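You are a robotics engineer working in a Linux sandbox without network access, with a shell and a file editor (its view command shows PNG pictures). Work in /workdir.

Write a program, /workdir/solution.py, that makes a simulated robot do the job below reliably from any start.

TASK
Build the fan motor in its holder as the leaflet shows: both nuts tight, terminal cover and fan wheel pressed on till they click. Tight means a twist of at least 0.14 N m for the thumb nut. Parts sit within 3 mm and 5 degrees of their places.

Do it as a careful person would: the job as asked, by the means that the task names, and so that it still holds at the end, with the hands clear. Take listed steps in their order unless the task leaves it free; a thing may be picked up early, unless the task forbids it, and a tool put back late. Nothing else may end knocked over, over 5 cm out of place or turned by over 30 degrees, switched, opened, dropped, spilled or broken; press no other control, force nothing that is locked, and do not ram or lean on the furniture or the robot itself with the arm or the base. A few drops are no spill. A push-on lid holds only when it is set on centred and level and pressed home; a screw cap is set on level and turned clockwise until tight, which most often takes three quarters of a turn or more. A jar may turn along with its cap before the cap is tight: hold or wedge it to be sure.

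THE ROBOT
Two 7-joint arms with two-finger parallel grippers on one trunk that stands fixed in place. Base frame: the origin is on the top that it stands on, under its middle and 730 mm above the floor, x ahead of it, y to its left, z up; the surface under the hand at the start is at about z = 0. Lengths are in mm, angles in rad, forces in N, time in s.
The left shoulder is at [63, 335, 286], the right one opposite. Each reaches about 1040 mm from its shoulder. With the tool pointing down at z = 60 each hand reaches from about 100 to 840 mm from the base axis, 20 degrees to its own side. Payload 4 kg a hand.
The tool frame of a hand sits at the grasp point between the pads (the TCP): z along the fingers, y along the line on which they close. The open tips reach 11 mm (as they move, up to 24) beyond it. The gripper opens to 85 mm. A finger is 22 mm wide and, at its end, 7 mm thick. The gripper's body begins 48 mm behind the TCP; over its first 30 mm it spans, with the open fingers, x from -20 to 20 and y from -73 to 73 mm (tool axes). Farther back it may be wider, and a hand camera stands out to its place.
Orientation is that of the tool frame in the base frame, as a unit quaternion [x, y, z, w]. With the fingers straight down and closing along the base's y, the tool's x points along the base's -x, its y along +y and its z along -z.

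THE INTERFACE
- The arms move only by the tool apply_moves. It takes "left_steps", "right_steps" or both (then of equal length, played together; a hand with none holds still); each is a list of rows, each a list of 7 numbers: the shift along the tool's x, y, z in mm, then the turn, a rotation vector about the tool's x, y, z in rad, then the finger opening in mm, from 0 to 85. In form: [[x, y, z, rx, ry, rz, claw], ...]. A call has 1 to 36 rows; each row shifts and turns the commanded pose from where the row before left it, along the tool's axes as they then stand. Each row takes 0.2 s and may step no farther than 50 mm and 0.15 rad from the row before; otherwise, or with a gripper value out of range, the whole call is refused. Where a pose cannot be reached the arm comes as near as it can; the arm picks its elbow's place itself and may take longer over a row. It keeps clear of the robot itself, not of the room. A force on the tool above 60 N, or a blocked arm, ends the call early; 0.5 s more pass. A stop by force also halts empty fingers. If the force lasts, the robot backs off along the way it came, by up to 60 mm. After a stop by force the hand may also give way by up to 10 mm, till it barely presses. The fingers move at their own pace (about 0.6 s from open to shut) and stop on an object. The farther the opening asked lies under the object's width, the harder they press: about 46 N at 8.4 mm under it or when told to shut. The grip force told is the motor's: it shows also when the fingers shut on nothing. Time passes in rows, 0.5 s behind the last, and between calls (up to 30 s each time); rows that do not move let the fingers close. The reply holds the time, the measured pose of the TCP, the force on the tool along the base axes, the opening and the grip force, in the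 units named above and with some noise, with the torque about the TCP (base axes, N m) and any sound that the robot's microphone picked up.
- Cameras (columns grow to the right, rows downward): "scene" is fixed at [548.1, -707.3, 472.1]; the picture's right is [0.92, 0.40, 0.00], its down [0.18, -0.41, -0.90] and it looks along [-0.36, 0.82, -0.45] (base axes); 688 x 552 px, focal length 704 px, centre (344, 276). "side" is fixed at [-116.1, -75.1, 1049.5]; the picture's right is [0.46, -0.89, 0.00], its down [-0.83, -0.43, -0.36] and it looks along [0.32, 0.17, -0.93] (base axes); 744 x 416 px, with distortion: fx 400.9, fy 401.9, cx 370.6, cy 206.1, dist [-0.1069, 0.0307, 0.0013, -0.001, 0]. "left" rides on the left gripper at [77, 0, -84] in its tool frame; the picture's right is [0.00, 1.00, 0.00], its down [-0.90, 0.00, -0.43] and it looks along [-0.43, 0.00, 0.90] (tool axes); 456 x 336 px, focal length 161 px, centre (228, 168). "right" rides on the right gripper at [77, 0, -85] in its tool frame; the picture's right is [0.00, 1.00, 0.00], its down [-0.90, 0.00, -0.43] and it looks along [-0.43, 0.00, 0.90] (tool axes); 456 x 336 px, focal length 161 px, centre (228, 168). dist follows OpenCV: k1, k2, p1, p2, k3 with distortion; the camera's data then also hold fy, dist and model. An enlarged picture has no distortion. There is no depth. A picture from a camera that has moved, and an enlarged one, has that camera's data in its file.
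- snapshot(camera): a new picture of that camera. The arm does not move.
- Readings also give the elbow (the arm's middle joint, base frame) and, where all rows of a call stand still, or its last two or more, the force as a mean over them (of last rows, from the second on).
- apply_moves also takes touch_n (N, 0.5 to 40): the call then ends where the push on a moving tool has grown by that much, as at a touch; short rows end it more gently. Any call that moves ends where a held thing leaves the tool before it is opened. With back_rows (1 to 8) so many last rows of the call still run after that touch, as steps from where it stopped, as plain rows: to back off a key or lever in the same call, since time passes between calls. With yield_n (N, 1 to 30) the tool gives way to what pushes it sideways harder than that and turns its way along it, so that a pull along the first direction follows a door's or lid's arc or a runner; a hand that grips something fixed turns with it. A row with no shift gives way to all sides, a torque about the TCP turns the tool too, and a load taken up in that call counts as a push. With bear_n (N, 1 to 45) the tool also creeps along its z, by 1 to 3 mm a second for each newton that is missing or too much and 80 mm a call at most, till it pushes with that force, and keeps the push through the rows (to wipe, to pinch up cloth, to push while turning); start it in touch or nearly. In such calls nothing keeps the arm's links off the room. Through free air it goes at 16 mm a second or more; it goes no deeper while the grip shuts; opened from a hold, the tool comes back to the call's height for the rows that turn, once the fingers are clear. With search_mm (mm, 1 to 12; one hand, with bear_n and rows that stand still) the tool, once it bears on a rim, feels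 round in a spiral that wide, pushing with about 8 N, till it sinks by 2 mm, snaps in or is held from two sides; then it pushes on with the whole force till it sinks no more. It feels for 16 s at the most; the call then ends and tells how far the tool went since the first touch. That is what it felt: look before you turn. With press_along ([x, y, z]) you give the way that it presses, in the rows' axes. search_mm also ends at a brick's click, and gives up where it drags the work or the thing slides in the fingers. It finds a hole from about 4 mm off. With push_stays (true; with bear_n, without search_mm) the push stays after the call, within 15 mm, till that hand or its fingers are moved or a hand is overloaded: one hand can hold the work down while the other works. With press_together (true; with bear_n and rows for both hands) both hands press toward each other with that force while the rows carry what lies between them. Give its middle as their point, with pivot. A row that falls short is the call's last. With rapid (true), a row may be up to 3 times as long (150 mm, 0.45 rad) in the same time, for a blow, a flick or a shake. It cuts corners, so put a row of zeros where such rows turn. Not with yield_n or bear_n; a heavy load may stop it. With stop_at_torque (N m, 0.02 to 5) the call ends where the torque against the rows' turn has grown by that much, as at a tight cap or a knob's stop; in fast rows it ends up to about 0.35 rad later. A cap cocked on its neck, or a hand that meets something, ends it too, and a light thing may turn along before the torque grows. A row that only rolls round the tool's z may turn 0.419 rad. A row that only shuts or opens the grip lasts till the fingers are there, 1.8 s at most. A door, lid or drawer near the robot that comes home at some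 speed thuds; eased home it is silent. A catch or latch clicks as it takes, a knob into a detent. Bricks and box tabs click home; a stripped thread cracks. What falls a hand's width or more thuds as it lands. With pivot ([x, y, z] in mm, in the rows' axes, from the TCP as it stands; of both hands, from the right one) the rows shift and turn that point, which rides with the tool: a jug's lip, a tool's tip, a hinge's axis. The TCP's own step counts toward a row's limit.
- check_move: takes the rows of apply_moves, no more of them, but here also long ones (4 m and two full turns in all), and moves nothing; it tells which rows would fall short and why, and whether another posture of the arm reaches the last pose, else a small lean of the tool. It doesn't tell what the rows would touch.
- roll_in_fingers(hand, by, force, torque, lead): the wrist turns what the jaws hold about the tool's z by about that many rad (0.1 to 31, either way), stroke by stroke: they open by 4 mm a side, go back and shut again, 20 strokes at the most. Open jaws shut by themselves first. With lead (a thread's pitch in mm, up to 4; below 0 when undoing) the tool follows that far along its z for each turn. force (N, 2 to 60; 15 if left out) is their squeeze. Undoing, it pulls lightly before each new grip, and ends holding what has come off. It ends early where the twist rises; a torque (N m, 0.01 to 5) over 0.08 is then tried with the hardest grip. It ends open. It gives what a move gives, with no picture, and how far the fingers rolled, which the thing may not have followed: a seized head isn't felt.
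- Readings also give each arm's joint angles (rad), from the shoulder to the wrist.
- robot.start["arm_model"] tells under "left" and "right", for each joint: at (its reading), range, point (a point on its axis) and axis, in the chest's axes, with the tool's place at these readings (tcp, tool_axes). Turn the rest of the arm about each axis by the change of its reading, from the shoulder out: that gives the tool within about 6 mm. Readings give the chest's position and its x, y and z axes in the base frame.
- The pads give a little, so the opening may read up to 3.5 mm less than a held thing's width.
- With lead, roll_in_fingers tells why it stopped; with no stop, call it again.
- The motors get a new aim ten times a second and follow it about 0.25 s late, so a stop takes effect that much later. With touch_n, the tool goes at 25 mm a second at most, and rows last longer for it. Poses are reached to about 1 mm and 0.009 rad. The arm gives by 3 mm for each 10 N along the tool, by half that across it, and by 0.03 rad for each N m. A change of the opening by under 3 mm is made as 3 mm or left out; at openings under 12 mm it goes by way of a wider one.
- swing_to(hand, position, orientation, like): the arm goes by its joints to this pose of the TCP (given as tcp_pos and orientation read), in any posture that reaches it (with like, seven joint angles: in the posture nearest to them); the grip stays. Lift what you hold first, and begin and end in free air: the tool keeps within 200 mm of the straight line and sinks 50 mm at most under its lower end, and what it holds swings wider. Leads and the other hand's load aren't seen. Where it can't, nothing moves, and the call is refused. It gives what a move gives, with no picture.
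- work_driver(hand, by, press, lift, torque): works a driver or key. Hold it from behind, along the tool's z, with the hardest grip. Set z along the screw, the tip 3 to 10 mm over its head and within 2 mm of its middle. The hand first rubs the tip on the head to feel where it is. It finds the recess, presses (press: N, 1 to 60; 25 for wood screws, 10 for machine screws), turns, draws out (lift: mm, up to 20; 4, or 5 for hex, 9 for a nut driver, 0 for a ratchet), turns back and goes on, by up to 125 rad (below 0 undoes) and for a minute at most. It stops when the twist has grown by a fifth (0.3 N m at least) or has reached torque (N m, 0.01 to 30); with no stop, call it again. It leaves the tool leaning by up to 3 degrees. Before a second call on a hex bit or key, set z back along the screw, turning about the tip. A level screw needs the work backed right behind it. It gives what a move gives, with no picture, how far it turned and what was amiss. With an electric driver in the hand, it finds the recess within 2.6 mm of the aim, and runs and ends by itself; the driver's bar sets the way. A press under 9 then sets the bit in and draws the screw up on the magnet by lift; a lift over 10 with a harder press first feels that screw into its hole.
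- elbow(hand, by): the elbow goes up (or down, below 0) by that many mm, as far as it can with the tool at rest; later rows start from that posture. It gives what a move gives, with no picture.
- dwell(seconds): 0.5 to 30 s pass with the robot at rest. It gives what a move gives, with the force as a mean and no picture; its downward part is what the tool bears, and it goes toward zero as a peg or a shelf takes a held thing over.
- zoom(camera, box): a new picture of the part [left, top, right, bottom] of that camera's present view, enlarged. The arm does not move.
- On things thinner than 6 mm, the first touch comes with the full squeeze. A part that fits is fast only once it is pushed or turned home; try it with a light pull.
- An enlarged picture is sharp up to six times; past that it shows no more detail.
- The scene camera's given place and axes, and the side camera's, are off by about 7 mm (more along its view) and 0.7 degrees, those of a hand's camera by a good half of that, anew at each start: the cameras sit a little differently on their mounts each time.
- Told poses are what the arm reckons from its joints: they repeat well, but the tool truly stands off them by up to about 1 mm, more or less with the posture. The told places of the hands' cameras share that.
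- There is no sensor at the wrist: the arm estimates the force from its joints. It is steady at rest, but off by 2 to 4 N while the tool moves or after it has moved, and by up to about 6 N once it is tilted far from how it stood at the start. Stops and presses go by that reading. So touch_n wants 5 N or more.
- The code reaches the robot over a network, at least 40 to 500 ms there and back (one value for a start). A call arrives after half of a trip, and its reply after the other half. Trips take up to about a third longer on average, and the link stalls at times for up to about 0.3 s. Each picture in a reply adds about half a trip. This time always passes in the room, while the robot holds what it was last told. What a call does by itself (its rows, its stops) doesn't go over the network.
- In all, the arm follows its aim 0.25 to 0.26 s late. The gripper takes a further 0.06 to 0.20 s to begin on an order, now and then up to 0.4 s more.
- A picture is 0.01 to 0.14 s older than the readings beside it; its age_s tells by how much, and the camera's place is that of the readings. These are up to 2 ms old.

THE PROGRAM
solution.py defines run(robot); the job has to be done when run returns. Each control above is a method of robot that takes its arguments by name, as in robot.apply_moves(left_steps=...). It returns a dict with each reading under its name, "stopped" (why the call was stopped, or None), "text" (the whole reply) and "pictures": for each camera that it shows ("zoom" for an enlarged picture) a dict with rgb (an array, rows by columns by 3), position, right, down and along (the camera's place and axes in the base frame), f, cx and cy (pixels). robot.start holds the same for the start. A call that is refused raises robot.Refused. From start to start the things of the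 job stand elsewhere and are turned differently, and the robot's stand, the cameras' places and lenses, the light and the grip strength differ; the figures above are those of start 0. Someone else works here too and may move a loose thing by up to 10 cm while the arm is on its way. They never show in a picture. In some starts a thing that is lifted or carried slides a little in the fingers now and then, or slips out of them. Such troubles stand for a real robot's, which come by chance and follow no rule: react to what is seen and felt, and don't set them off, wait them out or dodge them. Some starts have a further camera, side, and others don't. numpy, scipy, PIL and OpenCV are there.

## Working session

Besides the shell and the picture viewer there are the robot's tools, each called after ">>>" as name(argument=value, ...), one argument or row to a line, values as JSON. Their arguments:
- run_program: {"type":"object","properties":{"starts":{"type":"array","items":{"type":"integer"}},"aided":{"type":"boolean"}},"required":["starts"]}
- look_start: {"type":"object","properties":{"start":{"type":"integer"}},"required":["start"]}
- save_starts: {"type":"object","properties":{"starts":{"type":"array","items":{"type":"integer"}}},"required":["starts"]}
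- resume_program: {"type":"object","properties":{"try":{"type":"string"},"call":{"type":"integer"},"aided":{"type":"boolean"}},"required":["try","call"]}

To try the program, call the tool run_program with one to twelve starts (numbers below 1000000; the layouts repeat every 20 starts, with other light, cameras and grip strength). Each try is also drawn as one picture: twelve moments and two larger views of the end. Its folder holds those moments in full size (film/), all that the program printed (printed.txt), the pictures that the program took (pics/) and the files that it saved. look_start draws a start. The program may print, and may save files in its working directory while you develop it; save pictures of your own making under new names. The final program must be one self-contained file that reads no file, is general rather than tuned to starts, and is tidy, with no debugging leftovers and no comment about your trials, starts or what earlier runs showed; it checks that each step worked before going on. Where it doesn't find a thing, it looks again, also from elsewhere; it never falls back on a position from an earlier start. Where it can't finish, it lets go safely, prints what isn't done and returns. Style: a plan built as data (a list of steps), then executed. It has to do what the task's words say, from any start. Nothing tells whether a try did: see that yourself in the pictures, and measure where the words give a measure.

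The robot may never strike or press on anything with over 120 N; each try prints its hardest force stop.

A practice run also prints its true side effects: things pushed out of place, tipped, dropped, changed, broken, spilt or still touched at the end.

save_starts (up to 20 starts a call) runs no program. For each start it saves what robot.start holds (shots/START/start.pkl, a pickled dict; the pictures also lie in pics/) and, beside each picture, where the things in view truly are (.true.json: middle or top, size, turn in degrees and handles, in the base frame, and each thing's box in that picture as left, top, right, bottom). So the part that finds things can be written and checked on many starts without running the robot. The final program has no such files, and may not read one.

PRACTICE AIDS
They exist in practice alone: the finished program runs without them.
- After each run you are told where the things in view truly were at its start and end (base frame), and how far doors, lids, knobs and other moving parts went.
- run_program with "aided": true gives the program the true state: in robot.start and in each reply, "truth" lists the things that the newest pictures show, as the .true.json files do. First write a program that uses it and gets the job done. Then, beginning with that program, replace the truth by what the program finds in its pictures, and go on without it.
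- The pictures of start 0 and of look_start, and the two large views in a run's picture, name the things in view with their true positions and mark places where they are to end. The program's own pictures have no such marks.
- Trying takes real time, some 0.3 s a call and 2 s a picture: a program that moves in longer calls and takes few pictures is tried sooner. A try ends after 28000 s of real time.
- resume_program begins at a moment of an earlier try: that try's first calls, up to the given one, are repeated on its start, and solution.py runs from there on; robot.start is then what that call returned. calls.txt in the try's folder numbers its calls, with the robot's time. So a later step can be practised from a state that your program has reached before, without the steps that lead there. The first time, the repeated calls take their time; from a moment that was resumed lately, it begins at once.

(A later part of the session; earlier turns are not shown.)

```bash
cd /workdir && ls && wc -l src/*.py && cat src/a_geometry.py src/b_shapes.py
```

```text
build.py
pics
runs
shots
solution.py
src
start0
tmp
   73 src/a_geometry.py
  176 src/b_shapes.py
  130 src/c_vision.py
  127 src/d_arms.py
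  106 src/e_hands.py
  127 src/f_bench.py
  178 src/h_work.py
  917 total
"""Builds the fan motor in its holder, following the leaflet.

The parts are found with the hand cameras by fitting their shapes to the edges in the pictures.
PLAN lists the leaflet's steps; each is carried out and then checked. Lengths are in mm.
"""
import functools
import itertools
from dataclasses import dataclass, field

import cv2
import numpy as np
from scipy import ndimage
from scipy.spatial import ConvexHull, cKDTree
from scipy.spatial.transform import Rotation


# ---------------------------------------------------------------- poses (4 x 4 matrices)

def shift(x=0.0, y=0.0, z=0.0):
    pose = np.eye(4)
    pose[:3, 3] = x, y, z
    return pose


def turn(x=0.0, y=0.0, z=0.0):
    """The turn by a rotation vector, in rad."""
    pose = np.eye(4)
    pose[:3, :3] = cv2.Rodrigues(np.array([x, y, z], float))[0]
    return pose


def twist(six):
    return shift(*six[:3]) @ turn(*six[3:6])


def inverse(pose):
    back = np.eye(4)
    back[:3, :3] = pose[:3, :3].T
    back[:3, 3] = -pose[:3, :3].T @ pose[:3, 3]
    return back


def moved(pose, points):
    return np.asarray(points, float) @ pose[:3, :3].T + pose[:3, 3]


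def rotation_vector(pose):
    return Rotation.from_matrix(pose[:3, :3]).as_rotvec()


def heading(pose):
    return np.arctan2(pose[1, 0], pose[0, 0])


def tilt(pose):
    return np.arccos(np.clip(pose[2, 2], -1, 1))


def distance(a, b):
    return float(np.linalg.norm(a[:3, 3] - b[:3, 3]))


def standing(x, y, yaw=0.0, z=0.0):
    return shift(x, y, z) @ turn(z=yaw)


def pointing_down(yaw, pitch=0.0, roll=0.0):
    """Tool orientation. At yaw 0 the camera is on the robot's side; pitch leans the wrist away from it."""
    return turn(z=yaw) @ turn(y=pitch) @ turn(x=roll) @ np.diag([-1.0, 1.0, -1.0, 1.0])


def unit(vectors):
    return vectors / np.maximum(np.linalg.norm(vectors, axis=-1, keepdims=True), 1e-9)
# ---------------------------------------------------------------- shapes of the parts

def outline(half, corner, spacing):
    """Points along a rounded rectangle about the origin, with their outward normals."""
    points, normals = [], []
    core = np.array(half) - corner
    for k, signs in enumerate(((1, 1), (-1, 1), (-1, -1), (1, -1))):
        centre = core * signs
        count = int(np.ceil(corner * np.pi / 2 / spacing)) if corner > 0.9 else 0
        for angle in (k + (np.arange(count) + 0.5) / max(count, 1)) * np.pi / 2:
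            normals.append((np.cos(angle), np.sin(angle)))
            points.append(centre + corner * np.array(normals[-1]))
        normal = np.array([-np.sin(k * np.pi / 2), np.cos(k * np.pi / 2)])
        length = 2 * core[k % 2]
        count = int(round(length / spacing))
        for along in (np.arange(count) + 0.5) * length / max(count, 1):
            normals.append(normal)
            points.append(centre + corner * normal + along * np.array([-normal[1], normal[0]]))
    return np.array(points), np.array(normals)


@dataclass
class Prism:
    """An upright prism over a rounded rectangle. `shows` names its edges that are looked for."""
    half: tuple
    z: tuple
    corner: float = 0.0
    at: tuple = (0.0, 0.0)
    holes: tuple = ()
    shows: str = "top bottom sides holes"

    def distance(self, points, holes=False):
        x = np.abs(points[..., 0] - self.at[0]) - self.half[0] + self.corner
        y = np.abs(points[..., 1] - self.at[1]) - self.half[1] + self.corner
        flat = np.hypot(np.maximum(x, 0), np.maximum(y, 0)) + np.minimum(np.maximum(x, y), 0) - self.corner
        for hx, hy, radius in self.holes if holes else ():
            flat = np.maximum(flat, radius - np.hypot(points[..., 0] - hx, points[..., 1] - hy))
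        z = np.maximum(self.z[0] - points[..., 2], points[..., 2] - self.z[1])
        return np.hypot(np.maximum(flat, 0), np.maximum(z, 0)) + np.minimum(np.maximum(flat, z), 0)

    def hides(self, points, eye):
        """Which of the points lie behind this prism as seen from the eye."""
        rays = eye - points
        rays[np.abs(rays) < 1e-9] = 1e-9
        low = (np.r_[np.subtract(self.at, self.half), self.z[0]] - points) / rays
        high = (np.r_[np.add(self.at, self.half), self.z[1]] - points) / rays
        enter = np.maximum(np.minimum(low, high).max(1), 0)
        leave = np.minimum(np.maximum(low, high).min(1), 1)
        hidden = enter < leave
        if hidden.any() and (self.corner or self.holes):
            along = np.linspace(enter[hidden], leave[hidden], 10).T[:, :, None]
            probes = points[hidden, None] + along * rays[hidden, None]
            hidden[hidden] = (self.distance(probes, holes=True) < 1e-6).any(1)
        return hidden

    def rims(self, spacing):
        """Level edges, each as points, directions, and the way out of the material."""
        loops = []
        points, normals = outline(self.half, self.corner, spacing)
        for name, z, up in (("bottom", self.z[0], 0.3), ("top", self.z[1], 1.0)):
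            if name in self.shows:
                loops.append((points + self.at, normals, z, up))
        for x, y, radius in self.holes if "holes" in self.shows else ():
            points, normals = outline((radius, radius), radius, min(spacing, radius / 2.5))
            loops.append((points + (x, y), -normals, self.z[1], 1.0))
        return [np.column_stack([p, np.full(len(p), z), -n[:, 1], n[:, 0], 0 * n[:, 0], n, np.full(len(p), up)])
                for p, n, z, up in loops]

    def flanks(self, eye, spacing):
        """Upright edges: sharp corners, and where a round corner turns away from the eye."""
        if "sides" not in self.shows:
            return []
        heights = np.arange(self.z[0] + spacing, self.z[1] - spacing / 2, 1.5 * spacing)
        lines = []
        for signs in itertools.product((1, -1), repeat=2):
            centre = self.at + (np.array(self.half) - self.corner) * signs
            normals = [unit(np.array(signs, float))]
            if self.corner:
                towards = eye[:2] - centre
                span = np.linalg.norm(towards)
                opening = np.arccos(min(1.0, self.corner / span))
                angles = np.arctan2(towards[1], towards[0]) + np.array([opening, -opening])
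                normals = [n for n in np.column_stack([np.cos(angles), np.sin(angles)])
                           if (n * signs >= 0).all() and span > 2 * self.corner + 15]
            lines += [[(*(centre + self.corner * n), z, 0, 0, 1, *n, 0) for z in heights] for n in normals]
        return [np.array(line) for line in lines if line]


def disc(radius, low, high, bore=0.0, at=(0.0, 0.0), shows="top bottom sides holes"):
    return Prism((radius, radius), (low, high), radius, at, ((*at, bore),) if bore else (), shows)


def bevelled(radius, low, high, bore=0.0, at=(0.0, 0.0), bevel=0.5, foot=True, mouth=0.6):
    """A ring or pin with bevelled top edges."""
    return [disc(radius, low + (bevel if foot else 0), high - bevel, bore, at),
            disc(radius - bevel, high - bevel, high, bore and bore + mouth, at, "top holes")]


@dataclass
class Shape:
    prisms: list
    spacing: float = 1.2
    curves: list = field(default_factory=list)
    swept: list = field(default_factory=list)

    def __post_init__(self):
        self.rims = self.curves + [rim for prism in self.prisms for rim in prism.rims(self.spacing)]
        self.height = max(prism.z[1] for prism in self.prisms)
        extent = np.vstack([np.add(prism.at, np.outer((1, -1), prism.half)) for prism in self.prisms]
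                           + [curve[:, :2] for curve in self.curves])
        low, high = extent.min(0), extent.max(0)
        self.corners = np.array(list(itertools.product(*zip(low, high), (0.0, self.height))))
        self.middle = self.corners.mean(0)
        self.radius = np.linalg.norm(self.corners[0] - self.middle)
        hull = np.vstack([rim[::4, :3] for rim in self.rims] + [(*self.middle[:2], 0)])
        self.balls = np.column_stack([hull, np.ones(len(hull))])

    def edges(self, eye):
        return self.rims + [line for prism in self.prisms for line in prism.flanks(eye, self.spacing)]

    def distance(self, points):
        return np.min([prism.distance(points, holes=True) for prism in self.prisms + self.swept], 0)

    def hides(self, points, eye):
        return np.any([prism.hides(points, eye) for prism in self.prisms], 0)


def fan_blades():
    """The rims of the five pitched blades: straight flanks and an oval tip."""
    angles = np.linspace(-1.95, 1.95, 31)
    tip = np.column_stack([44 + 18 * np.cos(angles), 21.7 * np.sin(angles)])
    flank = np.linspace((13, -6.9), tip[0], 10, endpoint=False)
    rim = np.column_stack([np.vstack([flank, tip, flank[::-1] * (1, -1)]), np.zeros(51)])
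    along = unit(np.gradient(rim, axis=0))
    blades = [shift(z=28.4) @ turn(z=k * 2 * np.pi / 5) @ turn(x=0.29) for k in range(5)]
    return [np.column_stack([moved(blade, rim), along @ blade[:3, :3].T, 0 * rim + (0, 0, 1)]) for blade in blades]


PLATE = 14.0
STUD = 28.0
STUD_TOP = 91.7
STUD_HOLES = ((-STUD, 0, 2.75), (STUD, 0, 2.75))
TERMINAL = 46.0

SHAPES = {
    "bracket": Shape(
        [Prism((58, 55), (6, PLATE), 3, (0, 15), tuple((x, y, 2.6) for x in (-48, 48) for y in (-28, 58)), "top holes"),
         Prism((9.9, 6), (PLATE, 39.6), 0, (0, TERMINAL))]
        + [prism for x in (-STUD, STUD) for prism in (disc(2.5, PLATE, 90.5, at=(x, 0), shows="sides"),
                                                      disc(1.5, 90.5, STUD_TOP, at=(x, 0), shows="top"))], 2.5),
    "bush": Shape([disc(8, 0.4, 11.6, 2.8)]),
    "spacer": Shape(bevelled(6.15, 0, 19, 2.8), 1.0),
    "collar": Shape(bevelled(7.5, 0, 8, 3.3)),
    "nut": Shape([disc(7, 0.3, 8), disc(10.6, 8.5, 19.7, 3.0)]),
    "cover": Shape([Prism((10.25, 6.25), (0, 13.8))]),
    "bridge": Shape([Prism((38, 11), (0.2, 8), 8), disc(8, 8.3, 10.6, 3.2)]
                    + [disc(6, 8.3, 13.7, 2.75, (x, 0)) for x in (-STUD, STUD)], 1.5),
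    "strap": Shape([Prism((38, 11), (0.2, 8), 8, holes=STUD_HOLES), disc(8, 8.3, 10.6, 3.2)], 1.5),
    "stator": Shape(
        [Prism((36, 25), (0, 14), 6, holes=STUD_HOLES + ((0, 0, 15.6),)),
         Prism((16, 14), (0, 22), 4, (0, TERMINAL), shows=""), Prism((8, 4), (22, 29.2), 0, (0, TERMINAL))]
        + [prism for sign in (-1, 1) for prism in (Prism((5.2, 15.4), (0, 13.7), 0, (sign * 24.6, 40.4)),
                                                   Prism((1, 16), (0, 25), 0, (sign * 18, 47), shows="top"))], 2.0),
    "rotor": Shape([disc(3, 0, 18, shows="sides"), disc(15, 18.5, 30.7), disc(7.4, 31, 39.8),
                    disc(3, 40, 75, shows="bottom sides"), disc(2, 75, 76, shows="top")]),
    "fan": Shape([disc(11, 0, 28, shows=""), disc(11, 28.4, 47)], 2.0, fan_blades(),
                 [disc(26, 23, 32.4), disc(62, 21, 35, 26)]),
}


def finger_shape(opening):
    """What the fingers hide, in the tool frame."""
    face, tip = opening / 2, tip_reach(opening)
    return Shape([Prism(half, z, at=(0, sign * y), shows="") for sign in (1, -1) for half, z, y in (
        ((12, 5), (tip - 12, tip + 1), face + 5.1), ((12.5, 8), (tip - 38, tip - 12), face + 8.1),
        ((21, 20), (-75, tip - 38), max(face - 25, 0) + 21))])
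```

```bash
cd /workdir && cat src/c_vision.py src/d_arms.py
```

```text
# ---------------------------------------------------------------- fitting shapes to pictures

class View:
    """A picture, the pose of its camera, and its colour edges."""

    def __init__(self, picture, camera, blinds=()):
        self.rgb = picture["rgb"]
        self.focal = picture["f"]
        self.centre = np.array([picture["cx"], picture["cy"]]) - 0.5
        self.size = np.array(self.rgb.shape[1::-1])
        self.camera = camera
        self.blinds = list(blinds)
        self.tone = np.log(self.rgb.astype(np.float32) + 16)
        self._slopes = {}

    def pixels(self, local):
        """Where points given in the camera's frame show."""
        return local[..., :2] / np.maximum(local[..., 2:], 1.0) * self.focal + self.centre

    def project(self, points):
        return self.pixels(moved(inverse(self.camera), points))

    def covers(self, pixels, margin=3):
        return np.all((pixels > margin) & (pixels < self.size - 1 - margin), -1)

    def scale(self, point):
        """Pixels per mm at that point."""
        return self.focal / max(moved(inverse(self.camera), point)[2], 1.0)

    def slopes(self, blur):
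        if blur not in self._slopes:
            soft = cv2.GaussianBlur(self.tone, (0, 0), blur)
            self._slopes[blur] = [cv2.Sobel(soft, cv2.CV_32F, 1 - k, k) * (0.31 * np.hypot(blur, 0.8)) for k in (0, 1)]
        return self._slopes[blur]

    def contrast(self, pixels, normals, blur):
        """The step in log colour across the normals, for pixels of shape (rows, columns, 2)."""
        pixels = pixels.astype(np.float32)
        dx, dy = (cv2.remap(slope, pixels, None, cv2.INTER_LINEAR) for slope in self.slopes(blur))
        return np.sqrt(((dx * normals[..., :1] + dy * normals[..., 1:]) ** 2).mean(-1))

    def unhidden(self, points, others=()):
        free = self.covers(self.project(points))
        for shape, pose in [*self.blinds, *others]:
            back = inverse(pose)
            free[free] = ~shape.hides(moved(back, points[free]), moved(back, self.camera[:3, 3]))
        return free

    def edges(self, shape, pose, others=()):
        """The shape's edge points that can be seen, with their directions, in the shape's frame."""
        edges = np.vstack(shape.edges(moved(inverse(pose), self.camera[:3, 3])))
        free = self.unhidden(moved(pose, edges[:, :3] + 0.25 * edges[:, 6:]), [(shape, pose), *others])
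        return edges[free, :6]

    def trace(self, edges, to_camera):
        """Pixels of edge points, and the normals of the edges there."""
        pixels = self.pixels(moved(to_camera, edges[:, :3]))
        along = unit(self.pixels(moved(to_camera, edges[:, :3] + 0.2 * edges[:, 3:6])) - pixels)
        return pixels, along[:, ::-1] * (-1, 1)

    def nearest_edges(self, pixels, normals, reach):
        """For each pixel, how far along its normal the likeliest edge lies, and that edge's contrast."""
        steps = np.linspace(-1.6, 1.6, 33) * reach
        blur = 0.7 if reach < 5 else 1.2
        profile = self.contrast(pixels[:, None] + steps[:, None] * normals[:, None], normals[:, None], blur)
        before, here, after = profile[:, :-2], profile[:, 1:-1], profile[:, 2:]
        merit = (here >= before) * (here > after) * np.sqrt(here) * np.exp(-0.5 * (steps[1:-1] / (0.7 * reach)) ** 2)
        best = (np.arange(len(pixels)), merit.argmax(1))
        bend = np.minimum(before[best] - 2 * here[best] + after[best], -1e-9)
        fine = np.clip(0.5 * (before[best] - after[best]) / bend, -0.5, 0.5) * (steps[1] - steps[0])
        return steps[1:-1][best[1]] + fine, here[best] * (merit[best] > 0)


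@dataclass
class Fit:
    values: np.ndarray
    support: float
    count: int
    spread: np.ndarray
    pose: np.ndarray = None


def fit_edges(sights, sigmas, start=None, reaches=(8, 5, 3, 2, 1.5, 1.5)):
    """Adjusts unknowns, each zero give or take its sigma, till the edges of shapes lie on those of pictures.

    A sight is (view, shape, others, to_camera), where to_camera(unknowns) gives the shape's pose in the
    camera's frame and `others` are (shape, pose) pairs that may hide it.
    """
    sigmas = np.asarray(sigmas, float)
    values = np.zeros(len(sigmas)) if start is None else np.array(start, float)
    free = np.flatnonzero(sigmas > 0)
    support, spread, edges = np.zeros(0), sigmas.copy(), []
    for round_, reach in enumerate(reaches):
        if round_ % 3 == 0:
            edges = [view.edges(shape, view.camera @ to_camera(values), others)
                     for view, shape, others, to_camera in sights]
        slopes, offsets, contrasts = [], [], []
        for (view, _, _, to_camera), points in zip(sights, edges):
            if len(points) == 0:
                continue
            pixels, normals = view.trace(points, to_camera(values))
            nudged = [view.pixels(moved(to_camera(values + 1e-3 * sigmas * (np.arange(len(values)) == k)),
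                                        points[:, :3])) for k in free]
            slopes.append(np.stack([((other - pixels) * normals).sum(1) * 1e3 for other in nudged], 1))
            offset, contrast = view.nearest_edges(pixels, normals, reach)
            offsets.append(offset)
            contrasts.append(contrast)
        if not slopes:
            break
        slope, offset, contrast = np.vstack(slopes), np.concatenate(offsets), np.concatenate(contrasts)
        clear = np.clip((contrast - 0.025) / 0.08, 0, 1)
        step = np.zeros(len(free))
        for _ in range(4):
            weight = clear / (1 + ((offset - slope @ step) / (0.4 * reach)) ** 2) ** 2 / 1.5 ** 2
            normal = slope.T @ (slope * weight[:, None]) + np.eye(len(free))
            step = np.linalg.solve(normal, slope.T @ (weight * offset) - values[free] / sigmas[free])
        values[free] += step * sigmas[free]
        spread[free] = np.sqrt(np.diag(np.linalg.inv(normal))) * sigmas[free]
        support = clear * (np.abs(offset - slope @ step) < 1.3)
    return Fit(values, float(support.mean()) if len(support) else 0.0, len(support), spread)


def search_edges(view, edges, poses, blur):
    """For each of the poses, how well the edge points lie on edges of the picture."""
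    to_camera = inverse(view.camera) @ poses
    points = np.einsum("kij,nj->kni", to_camera[:, :3, :3], edges[:, :3]) + to_camera[:, None, :3, 3]
    pixels = view.pixels(points)
    along = unit(view.pixels(points + 0.2 * np.einsum("kij,nj->kni", to_camera[:, :3, :3], edges[:, 3:6])) - pixels)
    contrast = view.contrast(pixels, along[..., ::-1] * (-1, 1), blur)
    return (contrast / (contrast + 0.15)).mean(1)
# ---------------------------------------------------------------- the robot's own shape and reach

CAMERA_MOUNT = np.array([[0.0, -0.9027, -0.4303, 77.0],
                         [1.0, 0.0, 0.0, 0.0],
                         [0.0, -0.4303, 0.9027, -84.4],
                         [0.0, 0.0, 0.0, 1.0]])
CAMERA_MOUNT[:3, :3] = Rotation.from_matrix(CAMERA_MOUNT[:3, :3]).as_matrix()
WRIST_BEHIND_TCP = 309.0


def tip_reach(opening):
    """How far the finger tips stand beyond the TCP: the fingers swing on links."""
    return np.sqrt(57.5 ** 2 - (opening / 2 - 5.7) ** 2) - 33.2


def finger_balls(opening):
    """Balls (x, y, z, radius) that fill the two fingers, in the tool frame."""
    face, tip = opening / 2, tip_reach(opening)
    side = [(x, face + 3.5, tip - 3.5, 3.5) for x in (-7.5, -2.5, 2.5, 7.5)]
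    side += [(x, face + 5, tip - 11, 5) for x in (-6, 0, 6)]
    side += [(x, face + 7, tip - z, 7) for x in (-4, 4) for z in (21, 32)]
    side += [(0, face + 16, tip - 47, 16), (0, face + 28, tip - 55, 15), (0, 42 + opening / 8, -65, 23), (0, 17, -72, 20)]
    return np.array([(x, sign * y, z, r) for x, y, z, r in side for sign in (1, -1)])


HAND_BALLS = np.array([(0, 0, -85, 25), (0, 0, -112, 42), (0, 0, -150, 42), (0, 0, -190, 42), (0, 0, -230, 42),
                       (0, 0, -270, 45), (0, 0, -309, 50), (82, 0, -94, 22), (55, 0, -110, 15),
                       (-52, 0, -100, 28), (60, 25, -180, 28), (60, -25, -180, 28)], float)


def rod(start, end, radius, spacing=25.0):
    start, end = np.asarray(start, float), np.asarray(end, float)
    centres = np.linspace(start, end, int(np.linalg.norm(end - start) / spacing) + 2)
    return np.column_stack([centres, np.full(len(centres), radius)])


def placed(pose, balls):
    return np.column_stack([moved(pose, balls[:, :3]), balls[:, 3]])


def gap(balls, others):
    """The least distance between two sets of balls; the first set may have leading batch axes."""
    flat = balls.reshape(-1, 4)
    squares = (flat[:, :3] ** 2).sum(1)[:, None] + (others[:, :3] ** 2).sum(1) - 2 * flat[:, :3] @ others[:, :3].T
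    gaps = (np.sqrt(np.maximum(squares, 0)) - others[:, 3]).min(1) - flat[:, 3]
    return gaps.reshape(balls.shape[:-1]).min(-1)


MAST_BALLS = np.vstack([rod((0, 0, 5), (0, 0, 60), 48), rod((-13, 0, 108), (-150, 0, 730), 23),
                        [(-170, 0, 800, 130)]] + [rod((-110, y, 99), (58, y, 99), 13, 12) for y in (-17, 0, 17)])


class Arm:
    """Kinematics of one arm, from the model that the robot gives at the start."""

    def __init__(self, side, start):
        model = start["arm_model"][side]
        chest, axes = np.array(start["chest position"]), np.array(start["chest axes"])
        self.zero = np.array(model["at"])
        self.limits = np.array(model["range"])
        self.points = chest + np.array(model["point"]) @ axes
        self.axes = unit(np.array(model["axis"]) @ axes)
        self.tool = shift(*(chest + np.array(model["tcp"]) @ axes))
        self.tool[:3, :3] = Rotation.from_matrix((np.array(model["tool_axes"]) @ axes).T).as_matrix()
        self.shoulder = np.array([*self.points[0, :2], self.points[1, 2]])
        self.column = rod((*self.shoulder[:2], 0), self.shoulder, 50)

    def chain(self, joints):
        """The tool pose, and a point on each joint's axis with that axis."""
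        pose, points, axes = np.eye(4), [], []
        for point, axis, angle in zip(self.points, self.axes, np.asarray(joints) - self.zero):
            points.append(pose[:3, :3] @ point + pose[:3, 3])
            axes.append(pose[:3, :3] @ axis)
            link = turn(*(axis * angle))
            link[:3, 3] = point - link[:3, :3] @ point
            pose = pose @ link
        return pose @ self.tool, np.array(points), np.array(axes)

    def links(self, joints):
        """The tool pose and balls that fill the upper arm and the forearm."""
        tool, points, _ = self.chain(joints)
        return tool, rod(points[1], points[3], 50, 35), rod(points[3], points[5], 47, 35)

    @functools.lru_cache(8)
    def balls(self, joints):
        tool, upper, fore = self.links(joints)
        return np.vstack([self.column, upper, fore, placed(tool, HAND_BALLS), placed(tool, finger_balls(85)[-8:])])

    def across(self, wrist):
        """The level direction at right angles to the arm's plane."""
        return unit(np.cross((0, 0, 1), wrist - self.shoulder))

    def elbow_out(self, joints):
        tool, points, _ = self.chain(joints)
        return (points[3] - self.shoulder) @ self.across(moved(tool, (0, 0, -WRIST_BEHIND_TCP)))

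    def in_reach(self, wrists):
        span = np.linalg.norm(wrists - self.shoulder, axis=-1)
        return (span > 268) & (span < 712)

    def solve(self, tool, elbow_out=0.0, near=None):
        """Joint angles for a tool pose, the elbow up and that far beside the arm's plane. None if out of reach."""
        wrist = moved(tool, (0, 0, -WRIST_BEHIND_TCP))
        if not self.in_reach(wrist):
            return None
        ahead, across = wrist - self.shoulder, self.across(wrist)
        if near is None:
            joints = np.array([np.arctan2(ahead[1], ahead[0]) * np.sign(self.axes[0, 2]), 0.5, 0, 1.7, 0, 0.94, 0])
            reached, _, axes = self.chain(joints)
            joints[6] = np.arctan2(np.cross(reached[:3, 0], tool[:3, 0]) @ axes[6], reached[:3, 0] @ tool[:3, 0])
        else:
            joints = np.array(near, float)
        for _ in range(40):
            reached, points, axes = self.chain(joints)
            error = np.r_[tool[:3, 3] - reached[:3, 3], 300 * rotation_vector(tool @ inverse(reached)),
                          elbow_out - (points[3] - self.shoulder) @ across]
            if np.abs(error).max() < 0.5:
                break
            elbow = np.r_[np.cross(axes[:3], points[3] - points[:3]) @ across, np.zeros(4)]
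            slope = np.vstack([np.cross(axes, reached[:3, 3] - points).T, 300 * axes.T, elbow])
            step = np.linalg.solve(slope.T @ slope + 100 * np.eye(7), slope.T @ error)
            joints += step * min(1.0, 0.4 / np.abs(step).max())
        if near is None:
            joints[6] = (joints[6] + np.pi) % (2 * np.pi) - np.pi
        margin = np.array([0.3, 0.3, 0.3, 0.04, 0.3, 0.1, 0.12])
        within = np.all((joints > self.limits[:, 0] + margin) & (joints < self.limits[:, 1] - margin))
        return joints if within and joints[5] > 0.2 and np.abs(error[:6]).max() < 2 else None
```

```bash
cd /workdir && cat src/e_hands.py src/f_bench.py
```

```text
# ---------------------------------------------------------------- moving a hand and taking pictures

class Trouble(Exception):
    """A step did not go as planned."""


class Hand:
    """One arm with its gripper and camera. `readings` is shared by both hands and holds the last reply."""

    def __init__(self, robot, side, readings):
        self.robot, self.side, self.readings = robot, side, readings
        self.sign = 1 if side == "left" else -1
        self.arm = Arm(side, robot.start)
        self.aim = self.tool
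        self.claw = 85.0
        self.lens = np.eye(4)
        self.holding = None
        self.park = shift(400, 370 * self.sign, 470) @ pointing_down(-0.7 * self.sign)
        self.park_joints = self.arm.solve(self.park)
        picture = robot.start["pictures"][side]
        self.wide = View(picture, np.eye(4))

    @property
    def tool(self):
        pose = shift(*self.readings[self.side + "_tcp_pos"])
        pose[:3, :3] = Rotation.from_quat(self.readings[self.side + "_orientation"]).as_matrix()
        return pose

    @property
    def joints(self):
        return np.array(self.readings[self.side + "_joint angles"])

    @property
    def opening(self):
        return self.readings[self.side + "_gripper_width"]

    @property
    def force(self):
        return np.array(self.readings[self.side + "_wrist_force"])

    @property
    def load(self):
        """Balls round the held part, in the tool frame."""
        return [placed(self.holding.pose, self.holding.shape.balls)] if self.holding else []

    def call(self, control, **arguments):
        reply = getattr(self.robot, control)(**arguments)
        self.readings.update(reply)
        return reply

    def rows(self, start, goals, step):
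        """Rows that lead in straight lines through the goals."""
        rows = []
        for goal in goals:
            spin = rotation_vector(inverse(start) @ goal)
            most_turn = 0.4 if np.hypot(*spin[:2]) < 1e-6 and distance(start, goal) < 1e-6 else 0.14
            count = int(np.ceil(max(1, distance(start, goal) / step, np.linalg.norm(spin) / most_turn)))
            stride = (goal[:3, 3] - start[:3, 3]) / count
            for k in range(count):
                axes = (start @ turn(*(spin * k / count)))[:3, :3]
                rows.append([*map(float, stride @ axes), *map(float, spin / count), float(self.claw)])
            start = goal
        return rows

    def go(self, *goals, claw=None, step=40.0, rest=0, **options):
        """Moves through the tool poses and rests for some rows. Returns the reply."""
        self.claw = self.claw if claw is None else float(np.clip(claw, 0, 85))
        rows = self.rows(self.aim, goals, step) + [[0.0] * 6 + [self.claw]] * rest
        for first in range(0, len(rows), 36):
            reply = self.call("apply_moves", **{self.side + "_steps": rows[first:first + 36]}, **options)
            if reply["stopped"]:
                break
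        self.aim = self.tool if reply["stopped"] or "bear_n" in options else (goals or [self.aim])[-1]
        return reply

    def glide(self, *goals, **options):
        """Moves through free air; any stop is trouble."""
        stopped = self.go(*goals, **options)["stopped"]
        if stopped:
            raise Trouble(stopped)

    def swing(self, goal, joints):
        reply = self.call("swing_to", hand=self.side, position=goal[:3, 3].tolist(), like=joints.tolist(),
                          orientation=Rotation.from_matrix(goal[:3, :3]).as_quat().tolist())
        self.aim = self.tool if reply["stopped"] else goal
        if reply["stopped"]:
            raise Trouble(reply["stopped"])

    def zoom(self, box):
        picture = self.robot.zoom(camera=self.side, box=[float(edge) for edge in box])["pictures"]["zoom"]
        axes = np.array([picture[name] for name in ("right", "down", "along")]).T
        tool = self.tool
        tool[:3, :3] = Rotation.from_matrix(axes @ CAMERA_MOUNT[:3, :3].T).as_matrix()
        view = View(picture, tool @ CAMERA_MOUNT @ self.lens, [(finger_shape(self.opening), tool)])
        view.tool = tool
        return view

    def look(self, points, margin=5.0):
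        """An enlarged picture that shows the points, with a margin in mm."""
        local = moved(inverse(self.tool @ CAMERA_MOUNT @ self.lens), points)
        pixels = self.wide.pixels(local)
        low, high = pixels.min(0), pixels.max(0)
        size = high - low + 2 * margin * self.wide.focal / max(local[:, 2].min(), 50)
        size = self.wide.size * np.clip((size / self.wide.size).max(), 1 / 6, 0.99)
        corner = np.clip((low + high - size) / 2, 0, self.wide.size - size)
        return self.zoom([*corner, *(corner + size)])
# ---------------------------------------------------------------- the bench, and ways over it

HOLDER = Shape([Prism((75, 72), (0, 16), 0, (0, 15), shows="")])


@dataclass(eq=False)
class Thing:
    kind: str
    pose: np.ndarray

    @property
    def shape(self):
        return SHAPES[self.kind]


class Bench:
    """What is known to lie where, and how a hand gets about without touching it."""

    def __init__(self, robot):
        readings = dict(robot.start)
        self.hands = [Hand(robot, side, readings) for side in ("left", "right")]
        self.motor = None
        self.fitted = []
        self.loose = []
        self.clutter = None
        self.border = np.zeros((0, 3))

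    def other(self, hand):
        return self.hands[hand is self.hands[0]]

    def assembly(self, motor=None):
        """Shapes and poses of the bracket and of the parts on it."""
        motor = self.motor if motor is None else motor
        return [(SHAPES["bracket"], motor)] + [(part.shape, motor @ part.pose) for part in self.fitted]

    def solids(self, skip=None):
        built = [] if self.motor is None else self.assembly() + [(HOLDER, self.motor)]
        return built + [(thing.shape, thing.pose) for thing in self.loose if thing is not skip]

    def room_gap(self, balls, skip=None):
        """The least distance of the balls from the table and all that is on it."""
        centres, radii = balls[:, :3], balls[:, 3]
        gaps = [centres[:, 2] - radii]
        for shape, pose in self.solids(skip):
            local = moved(inverse(pose), centres)
            near = np.linalg.norm(local - shape.middle, axis=1) - radii < shape.radius + 40
            gaps.append(shape.distance(local[near]) - radii[near])
        if self.clutter is not None:
            gaps.append(self.clutter.query(centres, distance_upper_bound=100)[0] - radii)
        return np.concatenate(gaps).min()

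    def leeway(self, hand, joints, opening, skip=None, load=(), planning=False):
        """The free space round an arm in this posture, in mm. Planning takes the other arm to be parked."""
        other = self.other(hand)
        tool, upper, fore = hand.arm.links(joints)
        balls = placed(tool, np.vstack([HAND_BALLS + (0, 0, 0, 5), finger_balls(opening), *load]))
        body = np.vstack([MAST_BALLS, other.arm.balls(tuple(other.park_joints if planning else other.joints))])
        beyond = (balls[:, :2] @ self.border[:, :2].T + self.border[:, 2] + balls[:, 3:]).max(initial=-np.inf)
        return min(self.room_gap(np.vstack([balls, fore]), skip), -beyond,
                   gap(np.vstack([balls, upper, fore]), body) - 12, gap(balls, hand.arm.column) - 12)

    def posture(self, hand, tool, opening, skip=None):
        """Joint angles that reach the tool pose with nothing in the way, and the leeway there."""
        for elbow_out in (0, 80, -80):
            joints = hand.arm.solve(tool, elbow_out)
            if joints is not None:
                leeway = self.leeway(hand, joints, opening, skip, planning=True)
                if leeway > 0:
                    return joints, leeway
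        return None, 0.0

    def straight(self, hand, joints, start, goal, opening, **options):
        """The joint angles at the end of a straight move, or None if it is out of reach or touches something."""
        spin = rotation_vector(inverse(start) @ goal)
        count = int(max(distance(start, goal) / 15, np.linalg.norm(spin) / 0.2)) + 1
        elbow_out = hand.arm.elbow_out(joints)
        for part in np.arange(1, count + 1) / count:
            tool = shift(*(part * (goal - start)[:3, 3])) @ start @ turn(*(part * spin))
            joints = hand.arm.solve(tool, elbow_out, joints)
            if joints is None or self.leeway(hand, joints, opening, **options) < 0:
                return None
        return joints

    def sweep_is_clear(self, hand, start, end):
        count = int(np.abs(end - start).max() / 0.05) + 2
        needed = np.minimum(3 * np.minimum(np.arange(count), np.arange(count)[::-1]), 15)
        return all(self.leeway(hand, joints, hand.opening, load=hand.load) > needed[k]
                   for k, joints in enumerate(np.linspace(start, end, count)) if k)

    def route(self, hand, goal, joints):
        """The way to the goal: a pose straight above the hand, then poses and postures to swing to."""
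        via = shift(400, 170 * hand.sign, 330) @ pointing_down(np.pi - 0.4 * hand.sign)
        for stops in ([], [(via, hand.arm.solve(via))]):
            for height in (0, 150, 210, 280):
                up, over = (shift(z=max(0, height - pose[2, 3])) @ pose for pose in (hand.aim, goal))
                first = hand.joints
                if distance(up, hand.aim) > 1:
                    first = self.straight(hand, first, hand.aim, up, hand.opening)
                last = self.straight(hand, joints, goal, over, hand.opening)
                if first is None or last is None:
                    continue
                postures = [first] + [posture for _, posture in stops] + [last]
                if all(self.sweep_is_clear(hand, a, b) for a, b in zip(postures, postures[1:])):
                    return up, stops + [(over, last)]
        raise Trouble(f"there is no free way for the {hand.side} hand")

    def follow(self, hand, goal, joints):
        up, stops = self.route(hand, goal, joints)
        if distance(up, hand.aim) > 1:
            hand.glide(up)
        for pose, posture in stops:
            hand.swing(pose, posture)
        if distance(goal, hand.aim) > 1:
            hand.glide(goal)

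    def park(self, hand):
        if distance(hand.tool, hand.park) > 10:
            self.follow(hand, hand.park, hand.park_joints)

    def travel(self, hand, goal, joints=None):
        """Takes the hand to a pose in free air, with the other hand out of the way."""
        self.park(self.other(hand))
        if joints is None:
            joints, _ = self.posture(hand, goal, hand.opening)
        if joints is None:
            raise Trouble(f"the {hand.side} hand cannot get there")
        self.follow(hand, goal, joints)
```

```bash
cd /workdir && cat src/h_work.py
```

```text
# ---------------------------------------------------------------- taking hold of parts

SIDES = (0.0, np.pi)
ENDS = (np.pi / 2, -np.pi / 2)
ROUND = tuple(np.arange(24) * np.pi / 12)
PITCHES = (0.0, 0.2, -0.2, 0.4, -0.4, 0.55, 0.7)
HOVER = 60.0


@dataclass
class Grip:
    """A way to hold a part: its width there, how high on it the finger tips end, and the tool's yaws."""
    width: float
    tips: float
    yaws: tuple = ROUND
    squeeze: float = 6.0
    at: tuple = (0.0, 0.0)
    cost: float = 0.0

    @property
    def opening(self):
        return min(self.width + 11, 85.0)

    def tool(self, yaw, pitch):
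        """The tool's pose in the part's frame."""
        aside = np.clip(-16 * np.sin(pitch), -6, 6)
        height = self.tips + (11 - abs(aside)) * abs(np.sin(pitch))
        return shift(*self.at, height) @ pointing_down(yaw, pitch) @ shift(-aside, 0, -tip_reach(self.width))


BAR_GRIPS = [Grip(22, 2, SIDES), Grip(76, 2, ENDS, cost=1.0)]
GRIPS = {
    "bush": [Grip(16, 4, squeeze=3)],
    "spacer": [Grip(12.3, 5)],
    "collar": [Grip(15, 2)],
    "nut": [Grip(21.5, 12)],
    "cover": [Grip(12.6, 4.5, SIDES), Grip(20.6, 4.5, ENDS, cost=0.5)],
    "bridge": BAR_GRIPS,
    "strap": BAR_GRIPS,
    "stator": [Grip(72, 2, ENDS, 9, (0, 9))],
    "rotor": [Grip(15, 32.8), Grip(6, 46, cost=0.5)],
    "fan": [Grip(22, 35)],
}
SYMMETRY = {"cover": SIDES, "bridge": SIDES, "strap": SIDES, "stator": (0.0,)}


@dataclass
class Grasp:
    """A hand, its pose on a part, and where the part is to go; the postures are those above either place."""
    hand: Hand
    grip: Grip
    tool: np.ndarray
    posture: np.ndarray
    goal: np.ndarray
    cost: float


def refit(views, shape, pose, sigmas, others=(), reaches=(8, 5, 3, 2, 1.5, 1.5)):
    """Fits a shape's shift (x, y, z) and turn (x, y, z) about its own middle."""
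    def posed(values):
        return pose @ shift(*shape.middle) @ twist(values) @ shift(*-shape.middle)

    def sight(view):
        return view, shape, others, lambda values: inverse(view.camera) @ posed(values)

    fit = fit_edges([sight(view) for view in views], sigmas, reaches=reaches)
    fit.pose = posed(fit.values)
    return fit


class Worker(Bench):
    def calibrate(self, hand):
        """Finds how the camera sits on the hand, from views of the bracket all round."""
        views = []
        for yaw, back, height in ((np.pi, 77, 150), (np.pi, 0, 165), (0, 77, 150), (0, 0, 165), (-np.pi / 2, 0, 165)):
            tool = self.motor @ turn(z=yaw) @ shift(back, 0, height) @ pointing_down(0)
            joints, _ = self.posture(hand, tool, hand.opening)
            if joints is not None:
                self.travel(hand, tool, joints)
                hand.go(rest=2)
                views.append(hand.look(moved(self.motor, SHAPES["bracket"].corners[::2] + (0, 0, PLATE)), 12))
        motor = self.motor

        def sight(view):
            return (view, SHAPES["bracket"], (),
                    lambda values: inverse(view.camera @ twist(values[:6])) @ motor @ twist(values[6:]))

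        fit = fit_edges([sight(view) for view in views], [5, 5, 5, 0.01, 0.01, 0.01, 3, 3, 0, 0, 0, 0.02],
                        reaches=(20, 14, 10, 8, 5, 3, 2, 2, 1.5, 1.5))
        if len(views) < 3 or fit.support < 0.55:
            raise Trouble("the bracket does not show clearly")
        hand.lens = hand.lens @ twist(fit.values[:6])
        self.motor = motor @ twist(fit.values[6:])
        return fit

    def reachable(self, hand, grip, tool, rise, skip=None):
        """The posture that far above a tool pose, and the leeway, if the hand can go straight down to it."""
        joints, leeway = self.posture(hand, tool, grip.opening, skip)
        if joints is not None:
            joints = self.straight(hand, joints, tool, shift(z=rise) @ tool, grip.opening, skip=skip, planning=True)
        return joints, leeway

    def best_grasp(self, thing, goals, pitches, rise):
        """The easiest grasp that suits both the part's place and one of the goal poses."""
        options = []
        for hand, grip, pitch in itertools.product(self.hands, GRIPS[thing.kind], pitches):
            for yaw in grip.yaws:
                tool = grip.tool(yaw, pitch)
                wrist = moved(thing.pose @ tool, (0, 0, -WRIST_BEHIND_TCP))
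                if hand.arm.in_reach(wrist):
                    stretch = abs(np.linalg.norm(wrist - hand.arm.shoulder) - 450) / 300
                    crossing = max(0, -hand.sign * wrist[1]) / 500
                    options.append((3 * abs(pitch) + grip.cost + stretch ** 2 + crossing, hand, grip, tool))
        best = None
        for cost, hand, grip, tool in sorted(options, key=lambda option: option[0]):
            if best and cost > best.cost:
                break
            posture, leeway = self.reachable(hand, grip, thing.pose @ tool, HOVER, thing)
            if posture is None:
                continue
            cost += 0.03 * abs(posture[6] - hand.joints[6]) + 0.2 * max(0, abs(posture[6]) - 2.4)
            if best and cost > best.cost:
                continue
            for goal in goals(hand, tool):
                there, _ = self.reachable(hand, grip, goal @ tool, rise, thing)
                if there is not None:
                    total = cost + 0.03 * abs(there[6] - posture[6]) + 0.5 * max(0, abs(there[6]) - 1.8)
                    if best is None or total < best.cost:
                        best = Grasp(hand, grip, tool, posture, goal, total)
        return best

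    def neighbours(self, thing):
        return [(shape, pose) for shape, pose in self.solids(thing) if distance(pose, thing.pose) < 160]

    def pick(self, thing, grasp):
        hand, grip, shape = grasp.hand, grasp.grip, thing.shape
        self.travel(hand, shift(z=HOVER) @ thing.pose @ grasp.tool, grasp.posture)
        hand.go(claw=grip.opening, rest=3)
        spin = 0.05 if thing.kind in SYMMETRY or thing.kind == "fan" else 0
        above = hand.look(moved(thing.pose, shape.corners), 8)
        fit = refit([above], shape, thing.pose, (3, 3, 0, 0, 0, spin), self.neighbours(thing), (18, 12, 8, 5, 3, 2, 1.5, 1.5))
        thing.pose = fit.pose
        tool = thing.pose @ grasp.tool
        hand.glide(shift(z=HOVER - 20) @ tool, shift(z=shape.height + 4 - grip.tips) @ tool)
        hand.glide(tool, step=5, rest=2, touch_n=8)
        between = hand.look(moved(thing.pose, shape.corners))
        fit = refit([between], shape, thing.pose, (1, 1, 0, 0, 0, spin), self.neighbours(thing))
        thing.pose = fit.pose
        hand.go(claw=grip.width - grip.squeeze, rest=2)
        held = inverse(hand.tool) @ thing.pose
        held[1, 3] -= moved(held, (*grip.at, 0))[1]
        hand.holding = Thing(thing.kind, held)
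        self.loose.remove(thing)
        hand.glide(shift(z=12) @ hand.aim, step=4)
        hand.glide(shift(z=HOVER - 12) @ hand.aim)

    def look_at_held(self, hand):
        part = hand.holding
        view = hand.look(moved(hand.tool @ part.pose, part.shape.corners), 8)
        spin = 0.02 if part.kind in SYMMETRY or part.kind == "fan" else 0
        fit = refit([view], part.shape, view.tool @ part.pose, (1, 1, 0.2, 0.003, 0.003, spin))
        part.pose = inverse(view.tool) @ fit.pose
        return fit

    def look_at_motor(self, hand):
        view = hand.look(moved(self.motor, SHAPES["bracket"].corners * (1, 1, 0.8) + (0, 0, PLATE)), 3)
        if hand.holding:
            view.blinds.append((hand.holding.shape, view.tool @ hand.holding.pose))
        motor, built = self.motor, self.assembly()

        def sight(shape, pose):
            local = inverse(motor) @ pose
            return (view, shape, [other for other in built if other[1] is not pose],
                    lambda values: inverse(view.camera) @ motor @ twist(values) @ local)

        fit = fit_edges([sight(*built[0])], (1, 1, 0.7, 0, 0, 0.01))
        self.motor = motor @ twist(fit.values)
        return fit
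```

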